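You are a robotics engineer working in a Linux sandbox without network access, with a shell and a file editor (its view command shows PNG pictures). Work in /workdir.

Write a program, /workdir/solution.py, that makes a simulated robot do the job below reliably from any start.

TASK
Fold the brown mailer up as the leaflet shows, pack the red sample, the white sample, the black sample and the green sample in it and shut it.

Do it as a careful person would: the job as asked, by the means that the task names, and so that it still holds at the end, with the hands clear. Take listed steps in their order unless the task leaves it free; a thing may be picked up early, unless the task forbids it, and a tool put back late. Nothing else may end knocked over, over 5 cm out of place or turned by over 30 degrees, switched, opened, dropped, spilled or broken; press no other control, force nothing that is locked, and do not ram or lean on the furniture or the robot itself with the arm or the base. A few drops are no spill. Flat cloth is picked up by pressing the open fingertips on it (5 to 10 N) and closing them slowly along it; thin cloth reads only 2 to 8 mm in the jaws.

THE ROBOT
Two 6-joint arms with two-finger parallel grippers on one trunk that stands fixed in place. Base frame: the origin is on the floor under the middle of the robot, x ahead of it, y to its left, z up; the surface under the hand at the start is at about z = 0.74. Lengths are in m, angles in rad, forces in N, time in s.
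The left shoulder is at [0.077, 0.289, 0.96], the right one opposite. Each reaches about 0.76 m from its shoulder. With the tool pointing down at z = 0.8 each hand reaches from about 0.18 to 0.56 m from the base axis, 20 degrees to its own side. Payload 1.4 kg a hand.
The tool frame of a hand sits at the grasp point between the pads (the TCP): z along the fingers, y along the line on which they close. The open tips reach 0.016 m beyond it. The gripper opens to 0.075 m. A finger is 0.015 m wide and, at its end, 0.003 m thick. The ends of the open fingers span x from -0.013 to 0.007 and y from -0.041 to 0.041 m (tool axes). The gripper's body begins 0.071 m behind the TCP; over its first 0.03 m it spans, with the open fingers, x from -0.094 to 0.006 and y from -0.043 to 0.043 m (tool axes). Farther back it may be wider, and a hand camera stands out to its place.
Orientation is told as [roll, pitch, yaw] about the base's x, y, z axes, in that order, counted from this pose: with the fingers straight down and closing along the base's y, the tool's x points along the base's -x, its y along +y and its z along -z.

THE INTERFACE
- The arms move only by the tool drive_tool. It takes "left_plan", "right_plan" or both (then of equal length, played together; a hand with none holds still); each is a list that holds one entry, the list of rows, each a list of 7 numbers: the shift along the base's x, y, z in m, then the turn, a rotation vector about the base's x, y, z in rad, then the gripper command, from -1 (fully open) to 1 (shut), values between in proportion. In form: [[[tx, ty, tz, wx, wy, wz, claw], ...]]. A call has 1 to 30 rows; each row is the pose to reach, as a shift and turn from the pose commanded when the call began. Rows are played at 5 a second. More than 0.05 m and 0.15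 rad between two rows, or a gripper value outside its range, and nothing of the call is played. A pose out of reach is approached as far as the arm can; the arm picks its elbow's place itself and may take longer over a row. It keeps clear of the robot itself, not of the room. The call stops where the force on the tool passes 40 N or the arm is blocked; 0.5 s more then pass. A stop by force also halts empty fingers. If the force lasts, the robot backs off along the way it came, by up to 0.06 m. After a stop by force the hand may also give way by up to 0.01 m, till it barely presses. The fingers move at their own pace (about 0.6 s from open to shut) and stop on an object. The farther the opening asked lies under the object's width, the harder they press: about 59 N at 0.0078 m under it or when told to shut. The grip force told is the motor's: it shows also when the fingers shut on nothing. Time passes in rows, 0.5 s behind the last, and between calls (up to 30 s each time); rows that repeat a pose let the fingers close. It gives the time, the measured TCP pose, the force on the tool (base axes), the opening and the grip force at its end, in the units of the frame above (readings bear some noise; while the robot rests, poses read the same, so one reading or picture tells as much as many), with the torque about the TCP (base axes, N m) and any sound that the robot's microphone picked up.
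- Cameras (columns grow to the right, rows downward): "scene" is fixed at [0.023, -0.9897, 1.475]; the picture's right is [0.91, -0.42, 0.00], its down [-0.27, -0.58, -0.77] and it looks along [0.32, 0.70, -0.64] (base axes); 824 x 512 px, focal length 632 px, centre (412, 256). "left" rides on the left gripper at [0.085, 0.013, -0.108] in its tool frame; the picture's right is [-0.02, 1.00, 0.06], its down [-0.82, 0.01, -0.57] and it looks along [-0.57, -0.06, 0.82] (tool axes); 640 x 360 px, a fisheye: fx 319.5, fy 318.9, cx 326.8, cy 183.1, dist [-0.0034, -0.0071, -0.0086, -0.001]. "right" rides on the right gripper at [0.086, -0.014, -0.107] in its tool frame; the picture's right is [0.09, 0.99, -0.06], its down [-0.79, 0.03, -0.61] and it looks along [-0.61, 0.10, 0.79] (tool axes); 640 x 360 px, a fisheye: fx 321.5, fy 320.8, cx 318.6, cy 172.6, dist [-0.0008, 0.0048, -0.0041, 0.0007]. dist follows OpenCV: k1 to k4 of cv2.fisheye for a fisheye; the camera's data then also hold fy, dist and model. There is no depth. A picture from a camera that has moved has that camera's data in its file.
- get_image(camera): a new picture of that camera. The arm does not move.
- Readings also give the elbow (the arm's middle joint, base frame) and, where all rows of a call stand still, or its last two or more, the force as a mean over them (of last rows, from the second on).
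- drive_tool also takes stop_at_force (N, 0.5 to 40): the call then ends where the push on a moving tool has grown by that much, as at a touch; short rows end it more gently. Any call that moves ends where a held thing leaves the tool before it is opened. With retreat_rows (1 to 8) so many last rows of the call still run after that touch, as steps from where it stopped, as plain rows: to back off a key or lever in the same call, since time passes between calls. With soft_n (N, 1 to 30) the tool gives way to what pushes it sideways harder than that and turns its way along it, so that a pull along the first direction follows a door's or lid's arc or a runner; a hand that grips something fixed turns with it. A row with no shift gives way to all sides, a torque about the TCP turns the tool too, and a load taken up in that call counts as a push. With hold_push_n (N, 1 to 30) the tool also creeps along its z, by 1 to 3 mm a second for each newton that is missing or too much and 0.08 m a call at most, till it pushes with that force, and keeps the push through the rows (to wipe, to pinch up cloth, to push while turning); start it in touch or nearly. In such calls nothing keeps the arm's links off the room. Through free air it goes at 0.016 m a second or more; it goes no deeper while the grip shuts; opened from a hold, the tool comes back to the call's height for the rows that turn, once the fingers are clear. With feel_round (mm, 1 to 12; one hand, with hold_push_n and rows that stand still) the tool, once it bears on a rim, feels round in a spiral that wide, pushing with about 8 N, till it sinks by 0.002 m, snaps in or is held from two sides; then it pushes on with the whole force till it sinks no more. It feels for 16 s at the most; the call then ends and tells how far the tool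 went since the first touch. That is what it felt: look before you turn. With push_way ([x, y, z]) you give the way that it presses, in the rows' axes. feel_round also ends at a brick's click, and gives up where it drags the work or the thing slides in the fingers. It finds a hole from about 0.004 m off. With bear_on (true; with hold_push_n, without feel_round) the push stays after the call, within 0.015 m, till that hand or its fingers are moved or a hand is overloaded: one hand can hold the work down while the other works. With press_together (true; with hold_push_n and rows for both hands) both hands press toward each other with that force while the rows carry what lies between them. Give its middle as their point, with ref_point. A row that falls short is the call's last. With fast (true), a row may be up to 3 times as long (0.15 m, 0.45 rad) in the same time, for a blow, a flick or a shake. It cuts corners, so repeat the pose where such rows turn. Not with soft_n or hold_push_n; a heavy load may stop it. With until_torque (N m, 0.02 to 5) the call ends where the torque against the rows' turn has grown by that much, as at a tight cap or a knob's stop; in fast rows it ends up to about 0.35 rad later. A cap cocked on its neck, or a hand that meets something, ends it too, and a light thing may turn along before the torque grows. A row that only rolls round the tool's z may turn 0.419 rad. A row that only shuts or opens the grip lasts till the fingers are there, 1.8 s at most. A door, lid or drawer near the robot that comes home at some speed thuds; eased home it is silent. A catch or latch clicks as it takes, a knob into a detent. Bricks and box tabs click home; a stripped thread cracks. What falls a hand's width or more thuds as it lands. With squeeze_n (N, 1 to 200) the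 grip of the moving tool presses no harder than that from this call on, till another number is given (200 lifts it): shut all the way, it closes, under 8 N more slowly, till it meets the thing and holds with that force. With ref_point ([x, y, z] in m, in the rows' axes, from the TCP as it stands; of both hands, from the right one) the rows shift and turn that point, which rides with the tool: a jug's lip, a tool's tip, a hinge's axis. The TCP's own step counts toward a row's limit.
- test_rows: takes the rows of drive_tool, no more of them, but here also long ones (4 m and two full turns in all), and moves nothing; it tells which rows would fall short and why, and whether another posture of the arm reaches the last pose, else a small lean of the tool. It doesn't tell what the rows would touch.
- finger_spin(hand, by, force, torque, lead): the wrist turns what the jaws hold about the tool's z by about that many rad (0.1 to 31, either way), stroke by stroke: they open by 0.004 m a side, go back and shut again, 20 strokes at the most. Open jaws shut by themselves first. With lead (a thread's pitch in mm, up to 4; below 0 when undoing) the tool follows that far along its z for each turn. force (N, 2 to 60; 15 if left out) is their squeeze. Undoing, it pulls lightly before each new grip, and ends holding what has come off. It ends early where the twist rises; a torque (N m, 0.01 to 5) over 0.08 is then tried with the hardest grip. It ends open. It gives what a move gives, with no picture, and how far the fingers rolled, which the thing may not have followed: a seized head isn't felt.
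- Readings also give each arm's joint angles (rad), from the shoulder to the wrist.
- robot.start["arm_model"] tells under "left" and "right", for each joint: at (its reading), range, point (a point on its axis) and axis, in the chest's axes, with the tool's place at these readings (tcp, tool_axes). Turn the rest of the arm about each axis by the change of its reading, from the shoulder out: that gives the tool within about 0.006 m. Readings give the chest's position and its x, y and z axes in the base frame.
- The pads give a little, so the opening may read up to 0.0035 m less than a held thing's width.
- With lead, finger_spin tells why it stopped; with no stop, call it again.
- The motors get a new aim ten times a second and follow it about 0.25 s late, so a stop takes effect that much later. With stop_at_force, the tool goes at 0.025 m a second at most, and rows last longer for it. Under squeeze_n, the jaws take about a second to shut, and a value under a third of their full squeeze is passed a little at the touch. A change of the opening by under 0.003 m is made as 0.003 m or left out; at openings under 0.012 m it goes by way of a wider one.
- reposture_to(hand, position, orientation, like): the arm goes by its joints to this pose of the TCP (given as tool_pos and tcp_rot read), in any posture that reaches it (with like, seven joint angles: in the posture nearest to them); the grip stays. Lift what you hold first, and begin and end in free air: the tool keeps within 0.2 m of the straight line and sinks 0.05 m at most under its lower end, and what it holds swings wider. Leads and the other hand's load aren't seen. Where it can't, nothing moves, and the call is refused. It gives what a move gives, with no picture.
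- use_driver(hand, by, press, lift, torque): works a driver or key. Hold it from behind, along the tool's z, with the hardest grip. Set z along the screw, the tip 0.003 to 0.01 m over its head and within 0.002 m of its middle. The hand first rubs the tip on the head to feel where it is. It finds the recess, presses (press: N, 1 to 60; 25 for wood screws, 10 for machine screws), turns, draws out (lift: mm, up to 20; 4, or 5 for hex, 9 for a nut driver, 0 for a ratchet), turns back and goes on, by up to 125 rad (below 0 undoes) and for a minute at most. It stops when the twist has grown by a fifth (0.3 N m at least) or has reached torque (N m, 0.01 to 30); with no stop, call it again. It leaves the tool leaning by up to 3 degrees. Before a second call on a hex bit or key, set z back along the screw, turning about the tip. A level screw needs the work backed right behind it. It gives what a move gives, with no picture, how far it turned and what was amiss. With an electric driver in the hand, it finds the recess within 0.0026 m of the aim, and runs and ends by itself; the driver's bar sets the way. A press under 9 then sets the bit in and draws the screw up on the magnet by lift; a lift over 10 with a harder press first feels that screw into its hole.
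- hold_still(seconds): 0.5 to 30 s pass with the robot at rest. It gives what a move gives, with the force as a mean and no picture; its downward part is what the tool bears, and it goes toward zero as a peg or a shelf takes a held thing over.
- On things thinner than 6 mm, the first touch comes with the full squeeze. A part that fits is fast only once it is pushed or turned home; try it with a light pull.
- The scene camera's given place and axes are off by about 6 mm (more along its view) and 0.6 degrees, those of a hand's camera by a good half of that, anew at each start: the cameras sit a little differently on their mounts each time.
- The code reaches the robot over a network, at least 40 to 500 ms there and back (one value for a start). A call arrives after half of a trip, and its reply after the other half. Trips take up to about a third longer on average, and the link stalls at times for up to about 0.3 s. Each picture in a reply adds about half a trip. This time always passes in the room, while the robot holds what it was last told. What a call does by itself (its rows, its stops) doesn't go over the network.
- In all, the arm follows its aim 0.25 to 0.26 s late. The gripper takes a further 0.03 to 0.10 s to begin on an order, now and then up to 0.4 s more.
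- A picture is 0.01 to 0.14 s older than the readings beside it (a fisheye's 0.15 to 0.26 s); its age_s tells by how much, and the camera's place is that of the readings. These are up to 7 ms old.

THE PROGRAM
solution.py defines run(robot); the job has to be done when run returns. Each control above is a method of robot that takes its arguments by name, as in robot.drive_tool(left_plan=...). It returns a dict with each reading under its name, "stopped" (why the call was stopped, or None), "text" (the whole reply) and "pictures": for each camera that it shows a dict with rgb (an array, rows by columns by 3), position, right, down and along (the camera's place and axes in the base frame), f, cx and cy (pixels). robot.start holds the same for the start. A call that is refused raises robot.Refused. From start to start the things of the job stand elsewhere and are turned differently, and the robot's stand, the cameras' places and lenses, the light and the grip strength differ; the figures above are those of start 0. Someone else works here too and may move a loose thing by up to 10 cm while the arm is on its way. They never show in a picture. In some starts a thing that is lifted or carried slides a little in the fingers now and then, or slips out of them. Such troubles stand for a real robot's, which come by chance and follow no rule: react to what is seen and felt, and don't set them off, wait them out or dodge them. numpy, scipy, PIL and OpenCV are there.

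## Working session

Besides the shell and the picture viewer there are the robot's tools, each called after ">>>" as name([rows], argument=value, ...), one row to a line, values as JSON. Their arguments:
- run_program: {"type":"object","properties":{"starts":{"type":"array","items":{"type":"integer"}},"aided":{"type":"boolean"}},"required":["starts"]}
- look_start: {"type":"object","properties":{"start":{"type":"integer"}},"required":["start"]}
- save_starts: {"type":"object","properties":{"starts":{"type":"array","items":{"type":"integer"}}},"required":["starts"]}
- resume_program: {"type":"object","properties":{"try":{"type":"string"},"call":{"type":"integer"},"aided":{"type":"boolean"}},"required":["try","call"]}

Start 0 reads:
time_s: 0.0
left_tool_pos: [0.3173, 0.109, 0.9516]
left_tcp_rot: [0.0, -0.007, 0.002]
left_ft_force: [0.4, 0.8, 0.0]
left_moment: [0.04, 0.0, 0.0]
left_opening: 0.0751
left_grip_force: 0.1
left_joint angles: [0.565, 0.323, 0.0, 1.559, 1.255, 1.574, 0.567]
left_elbow: [0.1482, 0.2441, 1.21]
right_tool_pos: [0.3297, -0.2177, 0.952]
right_tcp_rot: [0.007, -0.003, -0.002]
right_ft_force: [-0.3, -0.4, -0.4]
right_moment: [-0.04, 0.02, -0.01]
right_opening: 0.0751
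right_grip_force: 0.1
right_joint angles: [0.253, 0.199, 0.0, 1.717, 1.22, 1.566, 0.255]
right_elbow: [0.1299, -0.282, 1.2189]
chest position: [-0.0001, 0.0001, 0.96]
chest axes: [[1.0, 0.0, 0.0], [0.0, 1.0, 0.0], [0.0, 0.0, 1.0]]
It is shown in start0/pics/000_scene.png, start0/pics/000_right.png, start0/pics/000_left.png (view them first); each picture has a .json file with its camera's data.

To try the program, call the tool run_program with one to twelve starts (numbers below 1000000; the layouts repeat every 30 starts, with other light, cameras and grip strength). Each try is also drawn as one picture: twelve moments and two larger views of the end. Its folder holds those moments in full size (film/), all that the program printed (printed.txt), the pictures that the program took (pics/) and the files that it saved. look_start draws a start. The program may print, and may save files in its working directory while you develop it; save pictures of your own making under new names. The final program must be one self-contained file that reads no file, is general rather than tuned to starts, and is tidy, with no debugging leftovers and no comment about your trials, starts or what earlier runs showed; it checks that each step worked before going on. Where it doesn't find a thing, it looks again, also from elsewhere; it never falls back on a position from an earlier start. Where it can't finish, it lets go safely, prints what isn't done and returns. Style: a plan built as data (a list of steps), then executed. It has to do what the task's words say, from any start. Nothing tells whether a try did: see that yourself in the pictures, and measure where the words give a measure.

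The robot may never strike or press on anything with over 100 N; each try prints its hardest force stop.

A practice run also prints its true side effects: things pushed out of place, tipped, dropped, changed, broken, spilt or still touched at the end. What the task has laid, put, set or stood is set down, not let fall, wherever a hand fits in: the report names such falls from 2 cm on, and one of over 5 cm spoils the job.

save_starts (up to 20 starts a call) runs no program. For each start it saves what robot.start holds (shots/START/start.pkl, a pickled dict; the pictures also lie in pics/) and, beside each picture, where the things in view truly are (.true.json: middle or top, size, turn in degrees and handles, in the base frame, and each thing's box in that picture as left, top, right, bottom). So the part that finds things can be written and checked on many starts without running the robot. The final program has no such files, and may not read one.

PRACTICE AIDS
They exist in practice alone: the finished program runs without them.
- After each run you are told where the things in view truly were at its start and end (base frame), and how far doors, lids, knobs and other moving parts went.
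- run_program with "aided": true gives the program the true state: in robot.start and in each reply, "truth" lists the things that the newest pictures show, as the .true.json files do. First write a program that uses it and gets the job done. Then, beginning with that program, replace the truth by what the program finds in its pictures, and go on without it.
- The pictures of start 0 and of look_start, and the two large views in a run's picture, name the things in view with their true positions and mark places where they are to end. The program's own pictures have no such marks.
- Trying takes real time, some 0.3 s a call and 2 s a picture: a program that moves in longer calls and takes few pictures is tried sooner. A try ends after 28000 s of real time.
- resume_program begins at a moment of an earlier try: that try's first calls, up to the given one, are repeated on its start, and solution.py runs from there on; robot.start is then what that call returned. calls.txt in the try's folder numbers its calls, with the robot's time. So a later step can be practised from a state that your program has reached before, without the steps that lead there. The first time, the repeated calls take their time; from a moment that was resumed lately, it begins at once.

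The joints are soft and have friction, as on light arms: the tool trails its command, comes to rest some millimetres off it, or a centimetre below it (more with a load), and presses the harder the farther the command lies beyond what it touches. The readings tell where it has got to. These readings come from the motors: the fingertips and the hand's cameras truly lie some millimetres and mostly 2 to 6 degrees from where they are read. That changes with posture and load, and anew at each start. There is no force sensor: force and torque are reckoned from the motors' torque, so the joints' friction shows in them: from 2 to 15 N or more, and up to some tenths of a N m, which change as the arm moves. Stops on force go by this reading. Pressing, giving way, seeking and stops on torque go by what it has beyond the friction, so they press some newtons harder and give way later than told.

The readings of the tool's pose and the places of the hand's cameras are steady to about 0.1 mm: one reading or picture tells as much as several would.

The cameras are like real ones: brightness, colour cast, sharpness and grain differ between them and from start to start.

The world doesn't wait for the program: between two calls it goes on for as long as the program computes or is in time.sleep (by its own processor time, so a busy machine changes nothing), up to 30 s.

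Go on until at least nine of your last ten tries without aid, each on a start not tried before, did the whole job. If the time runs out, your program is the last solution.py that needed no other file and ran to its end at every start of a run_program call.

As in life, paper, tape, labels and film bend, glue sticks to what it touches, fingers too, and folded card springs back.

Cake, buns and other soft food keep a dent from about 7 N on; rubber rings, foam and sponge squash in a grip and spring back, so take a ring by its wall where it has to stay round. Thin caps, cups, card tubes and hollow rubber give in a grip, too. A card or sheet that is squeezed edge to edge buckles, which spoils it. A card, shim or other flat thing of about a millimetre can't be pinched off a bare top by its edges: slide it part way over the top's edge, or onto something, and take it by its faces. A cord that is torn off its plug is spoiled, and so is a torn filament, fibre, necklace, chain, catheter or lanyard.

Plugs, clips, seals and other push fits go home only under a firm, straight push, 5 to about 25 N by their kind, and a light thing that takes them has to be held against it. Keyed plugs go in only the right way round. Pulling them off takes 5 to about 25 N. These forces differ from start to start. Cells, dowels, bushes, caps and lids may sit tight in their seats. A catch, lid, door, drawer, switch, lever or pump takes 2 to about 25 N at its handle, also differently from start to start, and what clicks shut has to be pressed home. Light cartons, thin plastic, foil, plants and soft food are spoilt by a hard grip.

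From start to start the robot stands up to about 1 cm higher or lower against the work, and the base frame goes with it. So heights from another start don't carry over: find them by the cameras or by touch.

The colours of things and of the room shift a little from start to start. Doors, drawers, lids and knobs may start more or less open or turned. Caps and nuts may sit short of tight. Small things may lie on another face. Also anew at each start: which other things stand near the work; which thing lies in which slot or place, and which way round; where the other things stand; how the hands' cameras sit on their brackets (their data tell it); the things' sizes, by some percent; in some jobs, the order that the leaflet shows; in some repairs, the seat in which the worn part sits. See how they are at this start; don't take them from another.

```bash
cd /workdir; ls -laR . | head -50; cat start0/pics/*.json; nproc; free -g; python3 -V
```

```text
.:
total 16
drwxr-xr-x  4 agent agent 4096 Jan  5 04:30 .
drwxr-xr-x 22 root  root  4096 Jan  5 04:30 ..
drwxr-xr-x  2 agent agent 4096 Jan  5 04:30 pics
drwxr-xr-x  3 agent agent 4096 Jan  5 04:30 start0

./pics:
total 8
drwxr-xr-x 2 agent agent 4096 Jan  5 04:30 .
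drwxr-xr-x 4 agent agent 4096 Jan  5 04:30 ..

./start0:
total 12
drwxr-xr-x 3 agent agent 4096 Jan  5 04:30 .
drwxr-xr-x 4 agent agent 4096 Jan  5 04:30 ..
drwxr-xr-x 2 agent agent 4096 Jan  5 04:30 pics

./start0/pics:
total 1272
drwxr-xr-x 2 agent agent   4096 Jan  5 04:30 .
drwxr-xr-x 3 agent agent   4096 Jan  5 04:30 ..
-rw-r--r-- 1 agent agent    276 Jan  1  1970 000_left.json
-rw-r--r-- 1 agent agent 364138 Jan  1  1970 000_left.png
-rw-r--r-- 1 agent agent    275 Jan  1  1970 000_right.json
-rw-r--r-- 1 agent agent 295423 Jan  1  1970 000_right.png
-rw-r--r-- 1 agent agent    197 Jan  1  1970 000_scene.json
-rw-r--r-- 1 agent agent 617898 Jan  1  1970 000_scene.png
{"position": [0.2312, 0.1218, 1.0596], "right": [0.0249, 0.998, -0.0568], "down": [0.8184, 0.0123, 0.5746], "along": [0.5743, -0.0608, -0.8164], "f": 319.5, "cx": 326.8, "cy": 183.1, "fy": 318.9, "dist": [-0.0034, -0.0071, -0.0086, -0.001], "model": "fisheye", "age_s": 0.201}{"position": [0.2436, -0.2323, 1.058], "right": [-0.0844, 0.9943, 0.0653], "down": [0.7878, 0.0264, 0.6154], "along": [0.6101, 0.1034, -0.7855], "f": 321.5, "cx": 318.6, "cy": 172.6, "fy": 320.8, "dist": [-0.0008, 0.0048, -0.0041, 0.0007], "model": "fisheye", "age_s": 0.244}{"position": [0.023, -0.9897, 1.475], "right": [0.9078, -0.4195, 0.0], "down": [-0.2685, -0.5811, -0.7683], "along": [0.3223, 0.6974, -0.6401], "f": 632.3, "cx": 412.0, "cy": 256.0, "age_s": 0.075}2
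               total        used        free      shared  buff/cache   available
Mem:               3           0           3           0           0           3
Swap:              0           0           0
Python 3.13.15
```

View /workdir/start0/pics/000_scene.png

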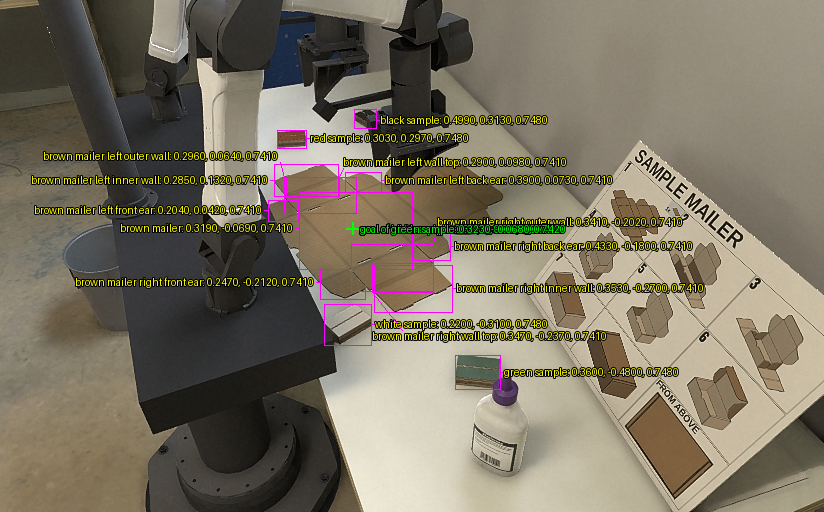

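View /workdir/start0/pics/000_right.png

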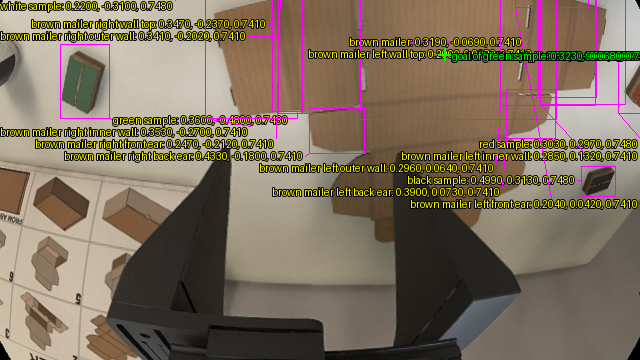

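View /workdir/start0/pics/000_left.png

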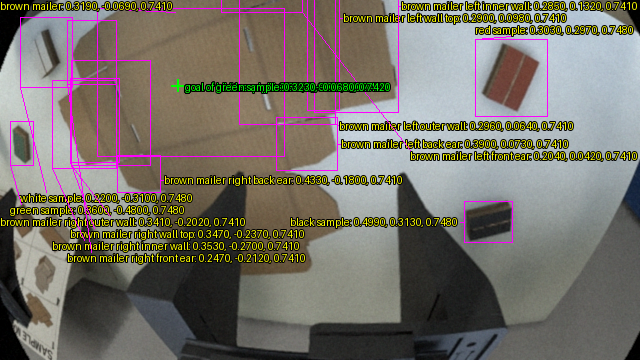

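>>> save_starts(starts=[0,1,2,3,4,5,6,7,8,9,10,11,12,13,14,15,16,17,18,19])

```text
shots/0: start.pkl, pics/000_scene.true.json, pics/000_right.true.json, pics/000_left.true.json
shots/1: start.pkl, pics/000_scene.true.json, pics/000_right.true.json, pics/000_left.true.json
shots/2: start.pkl, pics/000_scene.true.json, pics/000_right.true.json, pics/000_left.true.json
shots/3: start.pkl, pics/000_scene.true.json, pics/000_right.true.json, pics/000_left.true.json
shots/4: start.pkl, pics/000_scene.true.json, pics/000_right.true.json, pics/000_left.true.json
shots/5: start.pkl, pics/000_scene.true.json, pics/000_right.true.json, pics/000_left.true.json
shots/6: start.pkl, pics/000_scene.true.json, pics/000_right.true.json, pics/000_left.true.json
shots/7: start.pkl, pics/000_scene.true.json, pics/000_right.true.json, pics/000_left.true.json
shots/8: start.pkl, pics/000_scene.true.json, pics/000_right.true.json, pics/000_left.true.json
shots/9: start.pkl, pics/000_scene.true.json, pics/000_right.true.json, pics/000_left.true.json
shots/10: start.pkl, pics/000_scene.true.json, pics/000_right.true.json, pics/000_left.true.json
shots/11: start.pkl, pics/000_scene.true.json, pics/000_right.true.json, pics/000_left.true.json
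shots/12: start.pkl, pics/000_scene.true.json, pics/000_right.true.json, pics/000_left.true.json
shots/13: start.pkl, pics/000_scene.true.json, pics/000_right.true.json, pics/000_left.true.json
shots/14: start.pkl, pics/000_scene.true.json, pics/000_right.true.json, pics/000_left.true.json
shots/15: start.pkl, pics/000_scene.true.json, pics/000_right.true.json, pics/000_left.true.json
shots/16: start.pkl, pics/000_scene.true.json, pics/000_right.true.json, pics/000_left.true.json
shots/17: start.pkl, pics/000_scene.true.json, pics/000_right.true.json, pics/000_left.true.json
shots/18: start.pkl, pics/000_scene.true.json, pics/000_right.true.json, pics/000_left.true.json
shots/19: start.pkl, pics/000_scene.true.json, pics/000_right.true.json, pics/000_left.true.json
```

```bash
cd /workdir; ls -R shots/0; cat shots/0/pics/000_scene.true.json; python3 -c "
import pickle
d=pickle.load(open('shots/0/start.pkl','rb'))
for k,v in d.items():
    if k!='pictures': print(k, v)
for k,v in d['pictures'].items(): print(k,{a:(b if a!='rgb' else b.shape) for a,b in v.items()})
"; pip list 2>/dev/null
```

```text
shots/0:
pics
start.pkl

shots/0/pics:
000_left.json
000_left.png
000_left.true.json
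000_right.json
000_right.png
000_right.true.json
000_scene.json
000_scene.png
000_scene.true.json
{"time_s": 0.0, "things": [{"name": "brown mailer", "centre": [0.319, -0.069, 0.741], "size": [0.206, 0.128, 0.003], "yaw": -80.0, "tilt": 0, "foot_top_z": [0.739, 0.742], "box": [299, 192, 412, 269]}, {"name": "red sample", "centre": [0.303, 0.297, 0.748], "size": [0.062, 0.042, 0.018], "yaw": 163.0, "tilt": 0, "foot_top_z": [0.739, 0.757], "box": [277, 130, 306, 148]}, {"name": "brown mailer inside", "top": [0.323, -0.068, 0.742], "size": [0.162, 0.101], "yaw": -80.0}, {"name": "white sample", "centre": [0.22, -0.31, 0.748], "size": [0.062, 0.042, 0.018], "yaw": 16.0, "tilt": 0, "foot_top_z": [0.739, 0.757], "box": [324, 304, 371, 345]}, {"name": "black sample", "centre": [0.499, 0.313, 0.748], "size": [0.062, 0.042, 0.018], "yaw": -75.0, "tilt": 0, "foot_top_z": [0.739, 0.757], "box": [354, 109, 376, 128]}, {"name": "green sample", "centre": [0.36, -0.48, 0.748], "size": [0.062, 0.042, 0.018], "yaw": -32.0, "tilt": 0, "foot_top_z": [0.739, 0.757], "box": [455, 355, 500, 389]}, {"name": "brown mailer right outer wall", "centre": [0.341, -0.202, 0.741], "moves": "turns", "axis": [-0.99, -0.17, 0.0], "pivot": [0.336, -0.171, 0.741], "now": 0.0, "shut_open": [90.0, 0.0], "box": [351, 244, 433, 291]}, {"name": "brown mailer right wall top", "centre": [0.347, -0.237, 0.741], "moves": "turns", "axis": [-0.99, -0.17, 0.0], "pivot": [0.347, -0.233, 0.741], "now": 0.0, "shut_open": [90.0, 0.0], "box": [372, 263, 433, 292]}, {"name": "brown mailer left wall top", "centre": [0.29, 0.098, 0.741], "moves": "turns", "axis": [0.99, 0.17, 0.0], "pivot": [0.291, 0.095, 0.741], "now": 0.0, "shut_open": [90.0, 0.0], "box": [286, 177, 339, 196]}, {"name": "brown mailer left inner wall", "centre":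 [0.285, 0.132, 0.741], "handles": [[0.281, 0.155, 0.741]], "moves": "turns", "axis": [0.99, 0.17, 0.0], "pivot": [0.29, 0.102, 0.741], "now": 0.0, "shut_open": [90.0, 0.0], "box": [274, 164, 338, 196]}, {"name": "brown mailer left outer wall", "centre": [0.296, 0.064, 0.741], "moves": "turns", "axis": [0.99, 0.17, 0.0], "pivot": [0.301, 0.033, 0.741], "now": 0.0, "shut_open": [90.0, 0.0], "box": [284, 177, 356, 213]}, {"name": "brown mailer right inner wall", "centre": [0.353, -0.27, 0.741], "handles": [[0.357, -0.293, 0.741]], "moves": "turns", "axis": [-0.99, -0.17, 0.0], "pivot": [0.348, -0.24, 0.741], "now": 0.0, "shut_open": [90.0, 0.0], "box": [374, 265, 452, 312]}, {"name": "brown mailer right front ear", "centre": [0.247, -0.212, 0.741], "handles": [[0.255, -0.234, 0.741]], "moves": "turns", "axis": [-0.99, -0.17, 0.0], "pivot": [0.241, -0.184, 0.741], "now": -0.0, "shut_open": [90.0, 0.0], "box": [320, 269, 365, 299]}, {"name": "brown mailer left back ear", "centre": [0.39, 0.073, 0.741], "handles": [[0.382, 0.096, 0.741]], "moves": "turns", "axis": [0.99, 0.17, 0.0], "pivot": [0.397, 0.046, 0.741], "now": 0.0, "shut_open": [90.0, 0.0], "box": [345, 172, 381, 192]}, {"name": "brown mailer right back ear", "centre": [0.433, -0.18, 0.741], "handles": [[0.433, -0.204, 0.741]], "moves": "turns", "axis": [-0.99, -0.17, 0.0], "pivot": [0.43, -0.151, 0.741], "now": 0.0, "shut_open": [90.0, 0.0], "box": [413, 232, 450, 260]}, {"name": "brown mailer left front ear", "centre": [0.204, 0.042, 0.741], "handles": [[0.204, 0.066, 0.741]], "moves": "turns", "axis": [0.99, 0.17, 0.0], "pivot": [0.207, 0.013, 0.741], "now": -0.0, "shut_open": [90.0, 0.0], "box": [268, 200, 298, 221]}]}stopped None
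text time_s: 0.0
left_tool_pos: [0.3173, 0.109, 0.9516]
left_tcp_rot: [0.0, -0.007, 0.002]
left_ft_force: [0.4, 0.8, 0.0]
left_moment: [0.04, 0.0, 0.0]
left_opening: 0.0751
left_grip_force: 0.1
left_joint angles: [0.565, 0.323, 0.0, 1.559, 1.255, 1.574, 0.567]
left_elbow: [0.1482, 0.2441, 1.21]
right_tool_pos: [0.3297, -0.2177, 0.952]
right_tcp_rot: [0.007, -0.003, -0.002]
right_ft_force: [-0.3, -0.4, -0.4]
right_moment: [-0.04, 0.02, -0.01]
right_opening: 0.0751
right_grip_force: 0.1
right_joint angles: [0.253, 0.199, 0.0, 1.717, 1.22, 1.566, 0.255]
right_elbow: [0.1299, -0.282, 1.2189]
chest position: [-0.0001, 0.0001, 0.96]
chest axes: [[1.0, 0.0, 0.0], [0.0, 1.0, 0.0], [0.0, 0.0, 1.0]]
time_s 0.0
left_tool_pos [0.3173, 0.109, 0.9516]
left_tcp_rot [0.0, -0.007, 0.002]
left_ft_force [0.4, 0.8, 0.0]
left_moment [0.04, 0.0, 0.0]
left_opening 0.0751
left_grip_force 0.1
left_joint angles [0.565, 0.323, 0.0, 1.559, 1.255, 1.574, 0.567]
left_elbow [0.1482, 0.2441, 1.21]
right_tool_pos [0.3297, -0.2177, 0.952]
right_tcp_rot [0.007, -0.003, -0.002]
right_ft_force [-0.3, -0.4, -0.4]
right_moment [-0.04, 0.02, -0.01]
right_opening 0.0751
right_grip_force 0.1
right_joint angles [0.253, 0.199, 0.0, 1.717, 1.22, 1.566, 0.255]
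right_elbow [0.1299, -0.282, 1.2189]
chest position [-0.0001, 0.0001, 0.96]
chest axes [[1.0, 0.0, 0.0], [0.0, 1.0, 0.0], [0.0, 0.0, 1.0]]
arm_model {'left': {'at': [0.56636, 0.32306, 0.0, 1.5591, 1.25419, 1.57429, 0.56723], 'range': [[-2.58309, 3.01942], [-1.53589, 2.05949], [0.0, 0.0], [0.03491, 3.05433], [-1.53589, 1.53589], [0.03491, 3.10669], [-2.05949, 2.05949]], 'point': [[0.06, 0.3, -0.0409], [0.0769, 0.2892, 0.0], [0.0769, 0.2892, 0.0], [0.1476, 0.2443, 0.2503], [0.3599, 0.1093, 0.2324], [0.3936, 0.0879, 0.1586], [0.3605, 0.1091, 0.1231]], 'axis': [[0.0, 0.0, -1.0], [0.5365, 0.8439, 0.0], [0.0, 0.0, 0.0], [0.5365, 0.8439, 0.0], [0.5365, 0.8439, 0.0], [0.8439, -0.5365, 0.0051], [-0.0062, -0.0003, 1.0]], 'slides': [False, False, False, False, False, False, False], 'tcp': [0.3173, 0.1091, -0.0082], 'tool_axes': [[-1.0, -0.0009, -0.0062], [-0.0009, 1.0, 0.0003], [0.0062, 0.0003, -1.0]]}, 'right': {'at': [0.25342, 0.19914, 0.0, 1.71671, 1.22068, 1.56486, 0.25429], 'range': [[-2.58309, 3.01942], [-1.53589, 2.05949], [0.0, 0.0], [0.03491, 3.05433], [-1.53589, 1.53589], [0.03491, 3.10669], [-2.05949, 2.05949]], 'point': [[0.06, -0.3, -0.0409], [0.0794, -0.295, 0.0], [0.0794, -0.295, 0.0], [0.1299, -0.2819, 0.2588], [0.3727, -0.219, 0.2324], [0.4113, -0.209, 0.1586], [0.3732, -0.2187, 0.1231]], 'axis': [[0.0, 0.0, 1.0], [-0.2507, 0.9681, 0.0], [0.0, 0.0, 0.0], [-0.2507, 0.9681, 0.0], [-0.2507, 0.9681, 0.0], [-0.9681, -0.2507, -0.0051], [0.0034, 0.0071, -1.0]], 'slides': [False, False, False, False, False, False, False], 'tcp': [0.3297, -0.2177, -0.0081], 'tool_axes': [[-1.0, 0.001, -0.0034], [0.001, 1.0, 0.0071], [0.0034, 0.0071, -1.0]]}}
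scene {'position': array([ 0.023 , -0.9897,  1.475 ]), 'right': array([ 0.9078, -0.4195,  0.    ]), 'down': array([-0.2685, -0.5811, -0.7683]), 'along': array([ 0.3223,  0.6974, -0.6401]), 'f': 632.3, 'cx': 412.0, 'cy': 256.0, 'age_s': 0.075, 'rgb': (512, 824, 3)}
right {'position': array([ 0.2436, -0.2323,  1.058 ]), 'right': array([-0.0844,  0.9943,  0.0653]), 'down': array([0.7878, 0.0264, 0.6154]), 'along': array([ 0.6101,  0.1034, -0.7855]), 'f': 321.5, 'cx': 318.6, 'cy': 172.6, 'fy': 320.8, 'dist': array([-0.0008,  0.0048, -0.0041,  0.0007]), 'model': 'fisheye', 'age_s': 0.244, 'rgb': (360, 640, 3)}
left {'position': array([0.2312, 0.1218, 1.0596]), 'right': array([ 0.0249,  0.998 , -0.0568]), 'down': array([0.8184, 0.0123, 0.5746]), 'along': array([ 0.5743, -0.0608, -0.8164]), 'f': 319.5, 'cx': 326.8, 'cy': 183.1, 'fy': 318.9, 'dist': array([-0.0034, -0.0071, -0.0086, -0.001 ]), 'model': 'fisheye', 'age_s': 0.201, 'rgb': (360, 640, 3)}
```

View /workdir/shots/0/pics/000_scene.png

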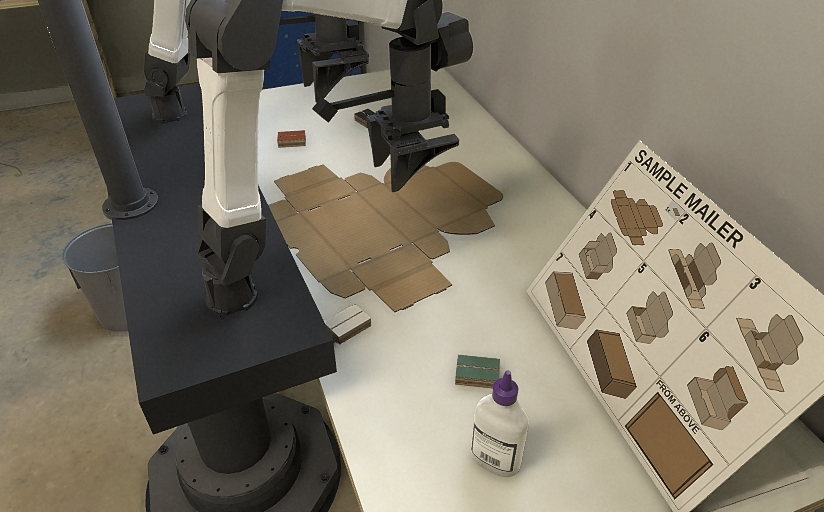

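```bash
cd /workdir; mkdir -p tmp; python3 -c "
from PIL import Image
im=Image.open('shots/0/pics/000_scene.png').crop((520,130,824,512)); im=im.resize((im.width*4,im.height*4),Image.LANCZOS); im.save('tmp/a.png')
W=Image.new('RGB',(824*2,512*3))
for i in range(6):
    W.paste(Image.open(f'shots/{i+1}/pics/000_scene.png'),(824*(i%2),512*(i//2)))
W.save('tmp/b.png')
import json
for s in range(20):
    T={}
    for c in ['scene','left','right']:
        for t in json.load(open(f'shots/{s}/pics/000_{c}.true.json'))['things']: T[t['name']]=t
    m=T['brown mailer']
    print(s,m['centre'],m['size'],m['yaw'],T['brown mailer inside']['size'],[ (k[:2],T[k]['centre'][:2],T[k]['yaw']) for k in T if 'sample' in k],[T[k]['size'] for k in T if 'sample' in k][0], set(tuple(T[k]['size']) for k in T if 'sample' in k).__len__(), [k for k in T if 'sample' not in k and 'mailer' not in k])
"
```

```text
0 [0.319, -0.069, 0.741] [0.206, 0.128, 0.003] -80.0 [0.162, 0.101] [('re', [0.303, 0.297], 163.0), ('wh', [0.22, -0.31], 16.0), ('bl', [0.499, 0.313], -75.0), ('gr', [0.36, -0.48], -32.0)] [0.062, 0.042, 0.018] 1 []
1 [0.304, 0.044, 0.739] [0.206, 0.128, 0.003] -83.0 [0.162, 0.101] [('re', [0.472, -0.157], 152.0), ('wh', [0.412, -0.257], 75.0), ('bl', [0.478, 0.32], 55.0), ('gr', [0.326, 0.365], -145.0)] [0.062, 0.042, 0.018] 1 []
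2 [0.415, 0.101, 0.742] [0.206, 0.128, 0.003] -85.0 [0.162, 0.101] [('re', [0.375, -0.302], -40.0), ('wh', [0.49, -0.236], -1.0), ('bl', [0.283, 0.386], -99.0), ('gr', [0.414, 0.385], 59.0)] [0.062, 0.042, 0.018] 1 []
3 [0.397, -0.002, 0.733] [0.206, 0.128, 0.003] -102.0 [0.162, 0.101] [('re', [0.539, -0.301], -39.0), ('wh', [0.499, 0.277], -39.0), ('bl', [0.399, 0.39], -125.0), ('gr', [0.45, -0.414], 31.0)] [0.062, 0.042, 0.018] 1 []
4 [0.285, 0.037, 0.732] [0.206, 0.128, 0.003] -86.0 [0.162, 0.101] [('re', [0.247, -0.27], -11.0), ('wh', [0.402, -0.172], -16.0), ('bl', [0.559, 0.238], -161.0), ('gr', [0.372, 0.416], -46.0)] [0.062, 0.042, 0.018] 1 []
5 [0.434, 0.006, 0.748] [0.206, 0.128, 0.003] -89.0 [0.162, 0.101] [('re', [0.486, -0.273], -174.0), ('wh', [0.35, -0.249], 127.0), ('bl', [0.426, 0.309], -63.0), ('gr', [0.547, 0.349], 161.0)] [0.062, 0.042, 0.018] 1 ['white spirit bottle', 'leaflet']
6 [0.343, -0.075, 0.74] [0.206, 0.128, 0.003] -100.0 [0.162, 0.101] [('re', [0.365, -0.45], -106.0), ('wh', [0.547, 0.08], -42.0), ('bl', [0.444, -0.386], 100.0), ('gr', [0.435, 0.243], -175.0)] [0.062, 0.042, 0.018] 1 []
7 [0.419, -0.027, 0.746] [0.206, 0.128, 0.003] 30.0 [0.162, 0.101] [('re', [0.522, 0.307], 15.0), ('wh', [0.377, -0.329], -123.0), ('bl', [0.479, -0.343], 32.0), ('gr', [0.321, 0.362], 27.0)] [0.062, 0.042, 0.018] 1 []
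8 [0.391, -0.007, 0.748] [0.206, 0.128, 0.003] -92.0 [0.162, 0.101] [('re', [0.28, 0.346], 0.0), ('wh', [0.41, -0.377], -148.0), ('bl', [0.283, -0.264], 177.0), ('gr', [0.507, 0.285], -67.0)] [0.062, 0.042, 0.018] 1 []
9 [0.505, 0.1, 0.741] [0.206, 0.128, 0.003] 120.0 [0.162, 0.101] [('re', [0.451, -0.322], 121.0), ('wh', [0.582, 0.322], 9.0), ('bl', [0.428, 0.502], 165.0), ('gr', [0.423, -0.209], 39.0)] [0.062, 0.042, 0.018] 1 []
10 [0.379, -0.068, 0.74] [0.206, 0.128, 0.003] -82.0 [0.162, 0.101] [('re', [0.585, -0.349], -45.0), ('wh', [0.614, 0.158], 21.0), ('bl', [0.425, -0.436], -11.0), ('gr', [0.484, 0.313], 55.0)] [0.062, 0.042, 0.018] 1 []
11 [0.458, -0.049, 0.746] [0.206, 0.128, 0.003] -115.0 [0.162, 0.101] [('re', [0.533, 0.304], -83.0), ('wh', [0.358, -0.312], -164.0), ('bl', [0.662, 0.163], -17.0), ('gr', [0.546, -0.299], 141.0)] [0.062, 0.042, 0.018] 1 []
12 [0.407, 0.196, 0.741] [0.206, 0.128, 0.003] -177.0 [0.162, 0.101] [('re', [0.487, -0.194], 51.0), ('wh', [0.37, 0.424], -84.0), ('bl', [0.296, -0.168], 29.0), ('gr', [0.489, 0.443], 62.0)] [0.062, 0.042, 0.018] 1 []
13 [0.447, -0.005, 0.736] [0.206, 0.128, 0.003] -65.0 [0.162, 0.101] [('re', [0.551, 0.313], -170.0), ('wh', [0.372, 0.326], 93.0), ('bl', [0.528, -0.313], 147.0), ('gr', [0.433, -0.364], 55.0)] [0.062, 0.042, 0.018] 1 []
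14 [0.29, 0.071, 0.739] [0.206, 0.128, 0.003] -95.0 [0.162, 0.101] [('re', [0.384, 0.421], -54.0), ('wh', [0.257, -0.21], -96.0), ('bl', [0.365, -0.186], -16.0), ('gr', [0.433, 0.299], -67.0)] [0.062, 0.042, 0.018] 1 []
15 [0.282, -0.006, 0.75] [0.206, 0.128, 0.003] -98.0 [0.162, 0.101] [('re', [0.395, -0.234], 172.0), ('wh', [0.403, -0.384], -145.0), ('bl', [0.498, 0.257], -149.0), ('gr', [0.252, 0.331], 80.0)] [0.062, 0.042, 0.018] 1 []
16 [0.371, 0.135, 0.747] [0.206, 0.128, 0.003] -84.0 [0.162, 0.101] [('re', [0.418, 0.43], 26.0), ('wh', [0.504, -0.138], -66.0), ('bl', [0.584, 0.415], -100.0), ('gr', [0.38, -0.239], 178.0)] [0.062, 0.042, 0.018] 1 []
17 [0.441, -0.012, 0.734] [0.206, 0.128, 0.003] -63.0 [0.162, 0.101] [('re', [0.422, 0.407], 148.0), ('wh', [0.416, -0.38], -139.0), ('bl', [0.603, -0.262], 141.0), ('gr', [0.517, 0.302], -174.0)] [0.062, 0.042, 0.018] 1 []
18 [0.39, -0.097, 0.732] [0.206, 0.128, 0.003] -93.0 [0.162, 0.101] [('re', [0.475, 0.283], 169.0), ('wh', [0.335, 0.281], 132.0), ('bl', [0.475, -0.36], 141.0), ('gr', [0.384, -0.38], -158.0)] [0.062, 0.042, 0.018] 1 []
19 [0.429, -0.001, 0.748] [0.206, 0.128, 0.003] 113.0 [0.162, 0.101] [('re', [0.403, -0.381], 12.0), ('wh', [0.63, 0.14], 139.0), ('bl', [0.37, 0.282], 146.0), ('gr', [0.347, -0.462], 26.0)] [0.062, 0.042, 0.018] 1 []
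```

View /workdir/tmp/a.png

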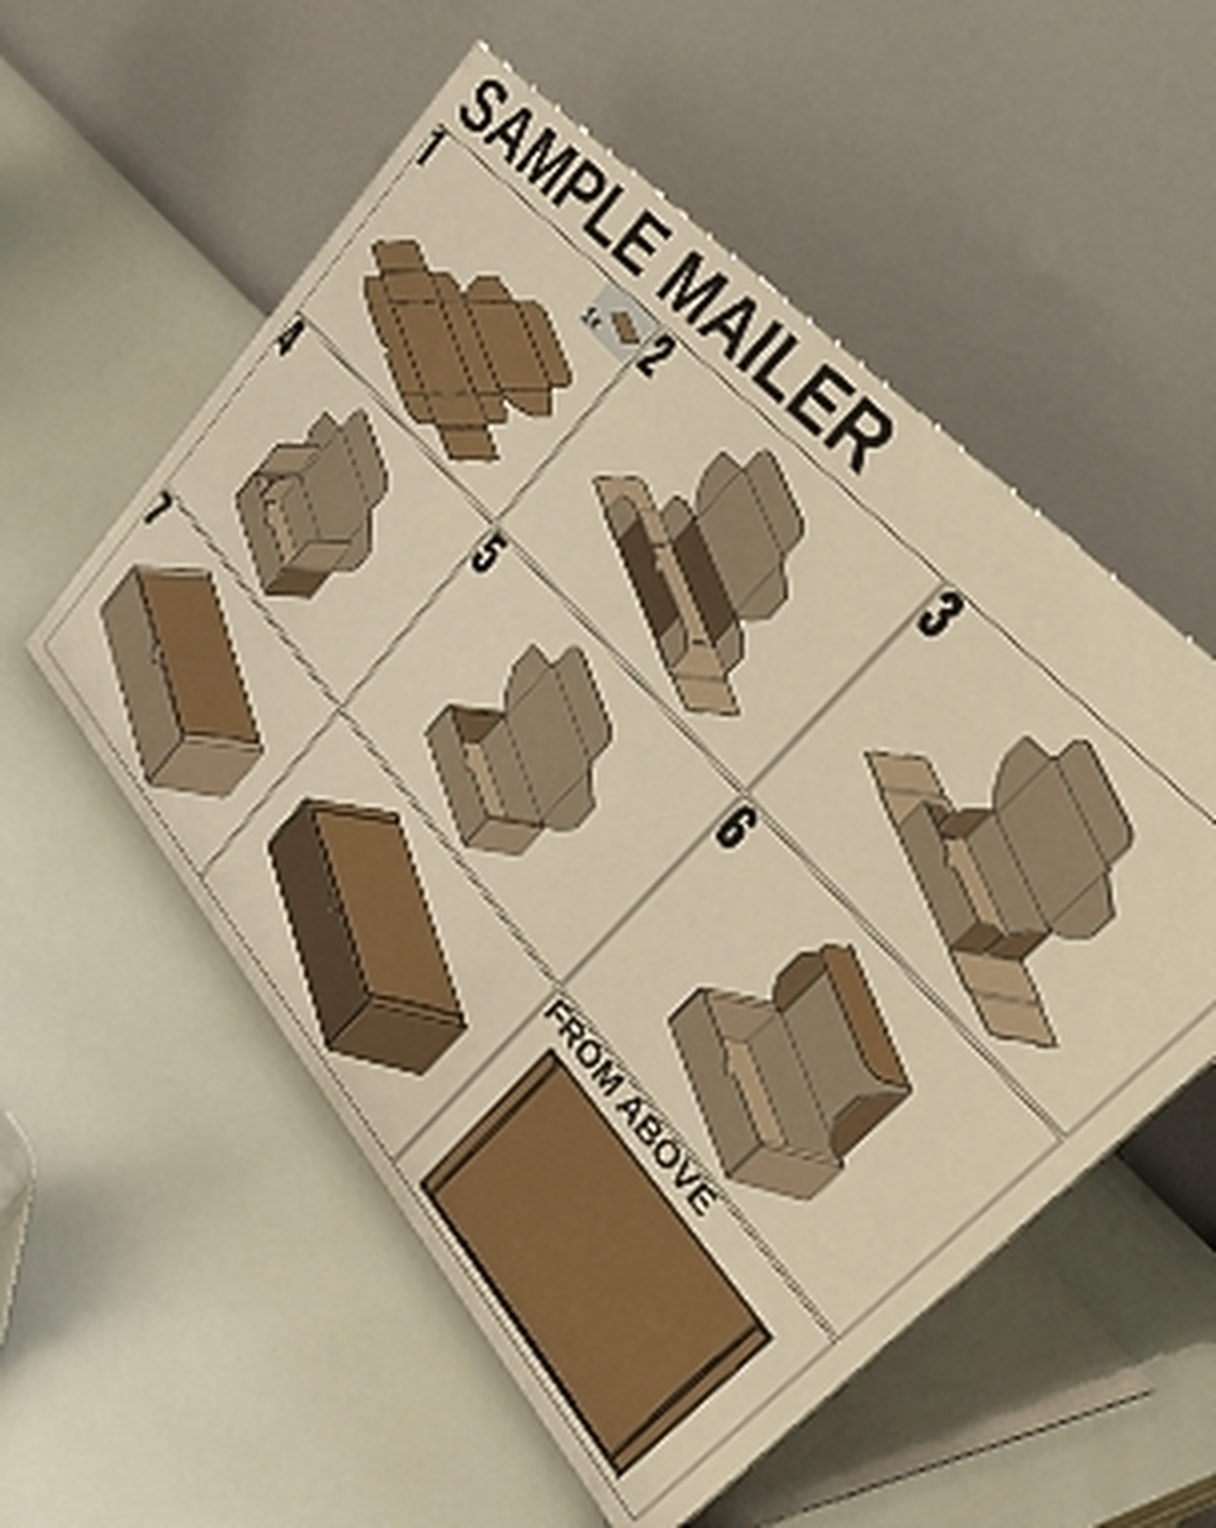

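View /workdir/tmp/b.png

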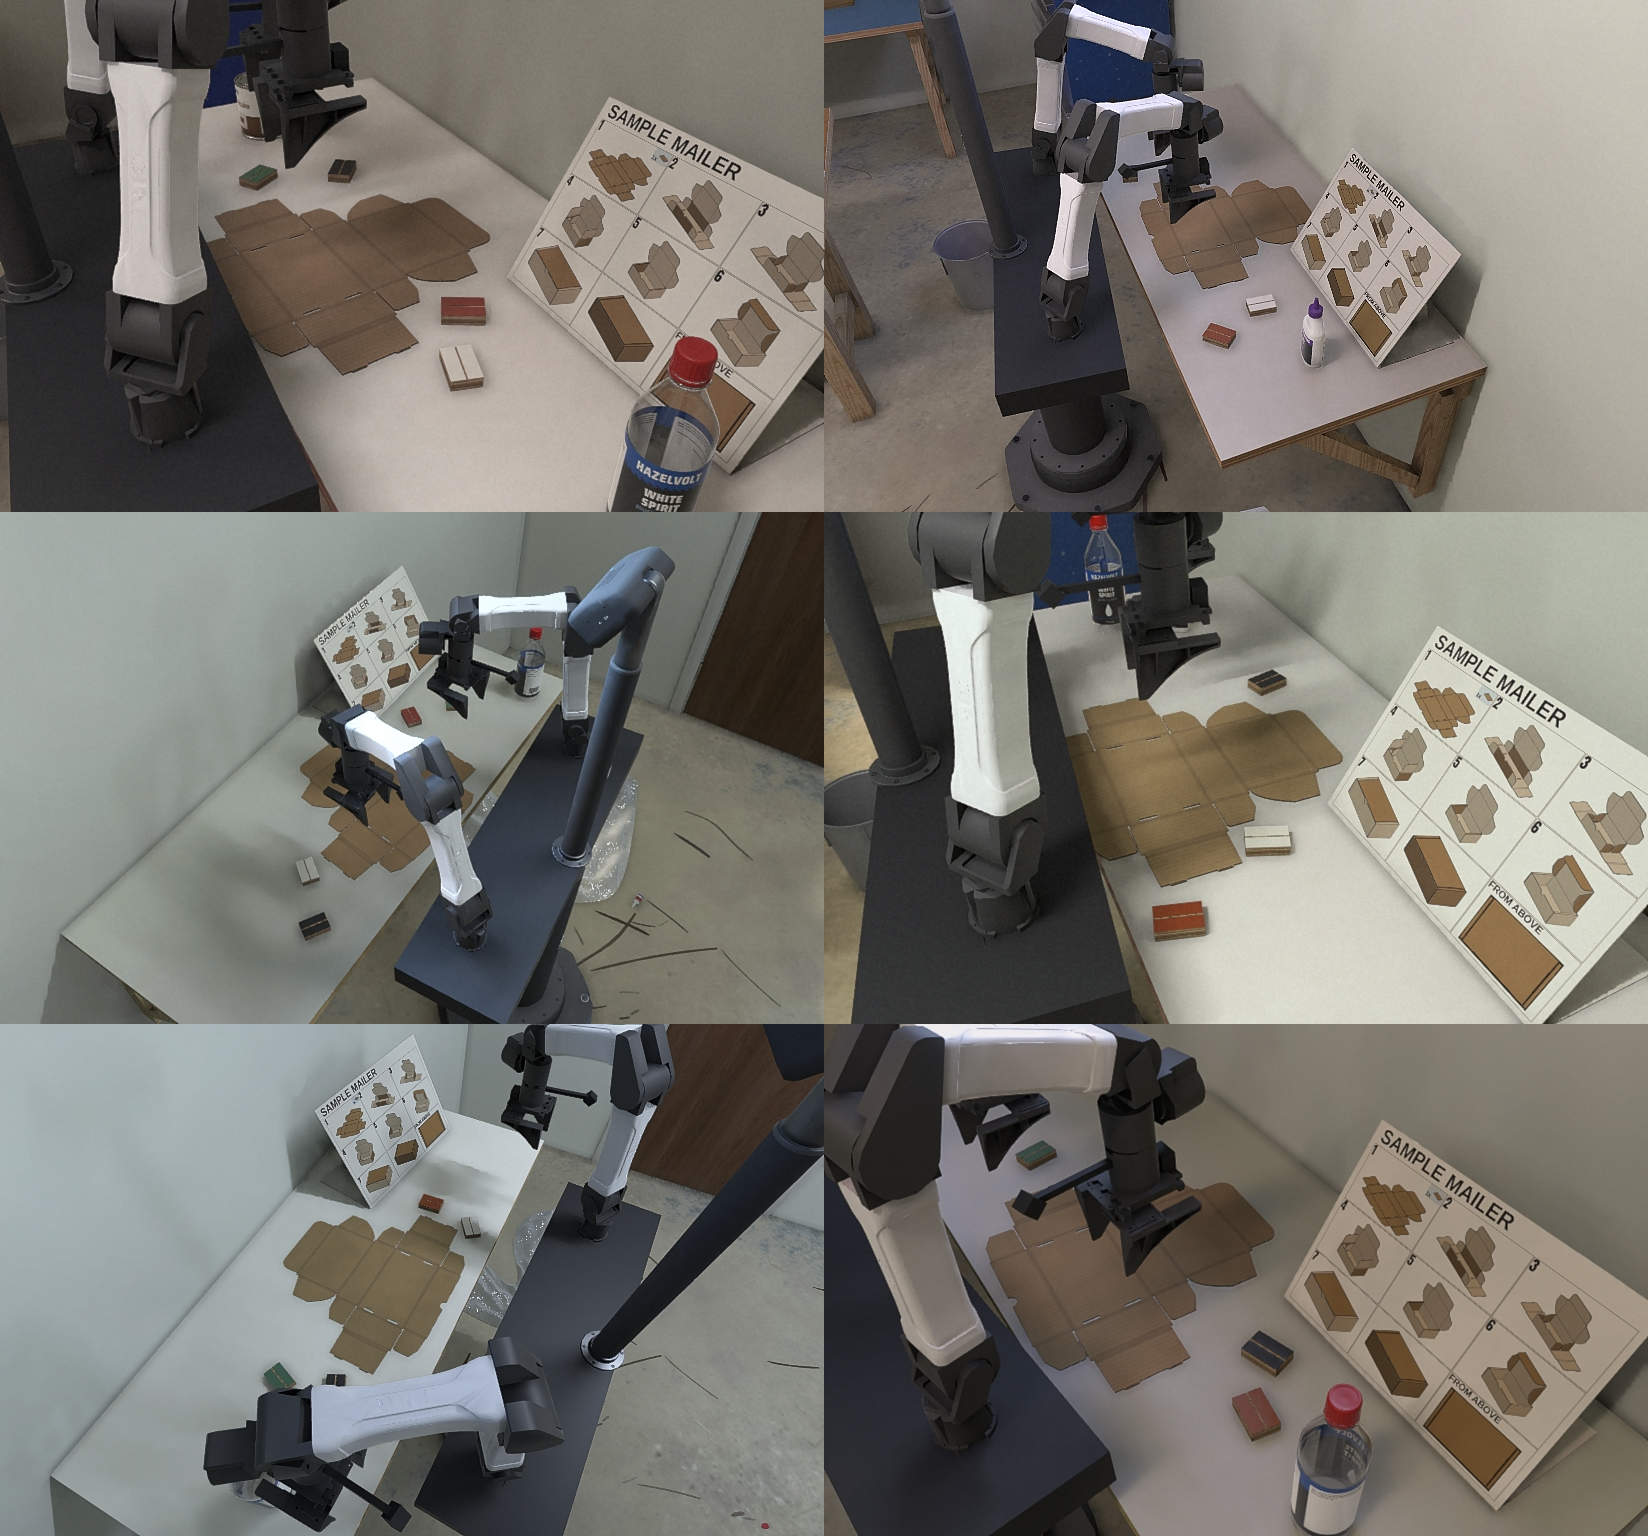

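>>> save_starts(starts=[20,21,22,23,24,25,26,27,28,29])

```text
shots/20: start.pkl, pics/000_scene.true.json, pics/000_right.true.json, pics/000_left.true.json
shots/21: start.pkl, pics/000_scene.true.json, pics/000_right.true.json, pics/000_left.true.json
shots/22: start.pkl, pics/000_scene.true.json, pics/000_right.true.json, pics/000_left.true.json
shots/23: start.pkl, pics/000_scene.true.json, pics/000_right.true.json, pics/000_left.true.json
shots/24: start.pkl, pics/000_scene.true.json, pics/000_right.true.json, pics/000_left.true.json
shots/25: start.pkl, pics/000_scene.true.json, pics/000_right.true.json, pics/000_left.true.json
shots/26: start.pkl, pics/000_scene.true.json, pics/000_right.true.json, pics/000_left.true.json
shots/27: start.pkl, pics/000_scene.true.json, pics/000_right.true.json, pics/000_left.true.json
shots/28: start.pkl, pics/000_scene.true.json, pics/000_right.true.json, pics/000_left.true.json
shots/29: start.pkl, pics/000_scene.true.json, pics/000_right.true.json, pics/000_left.true.json
```

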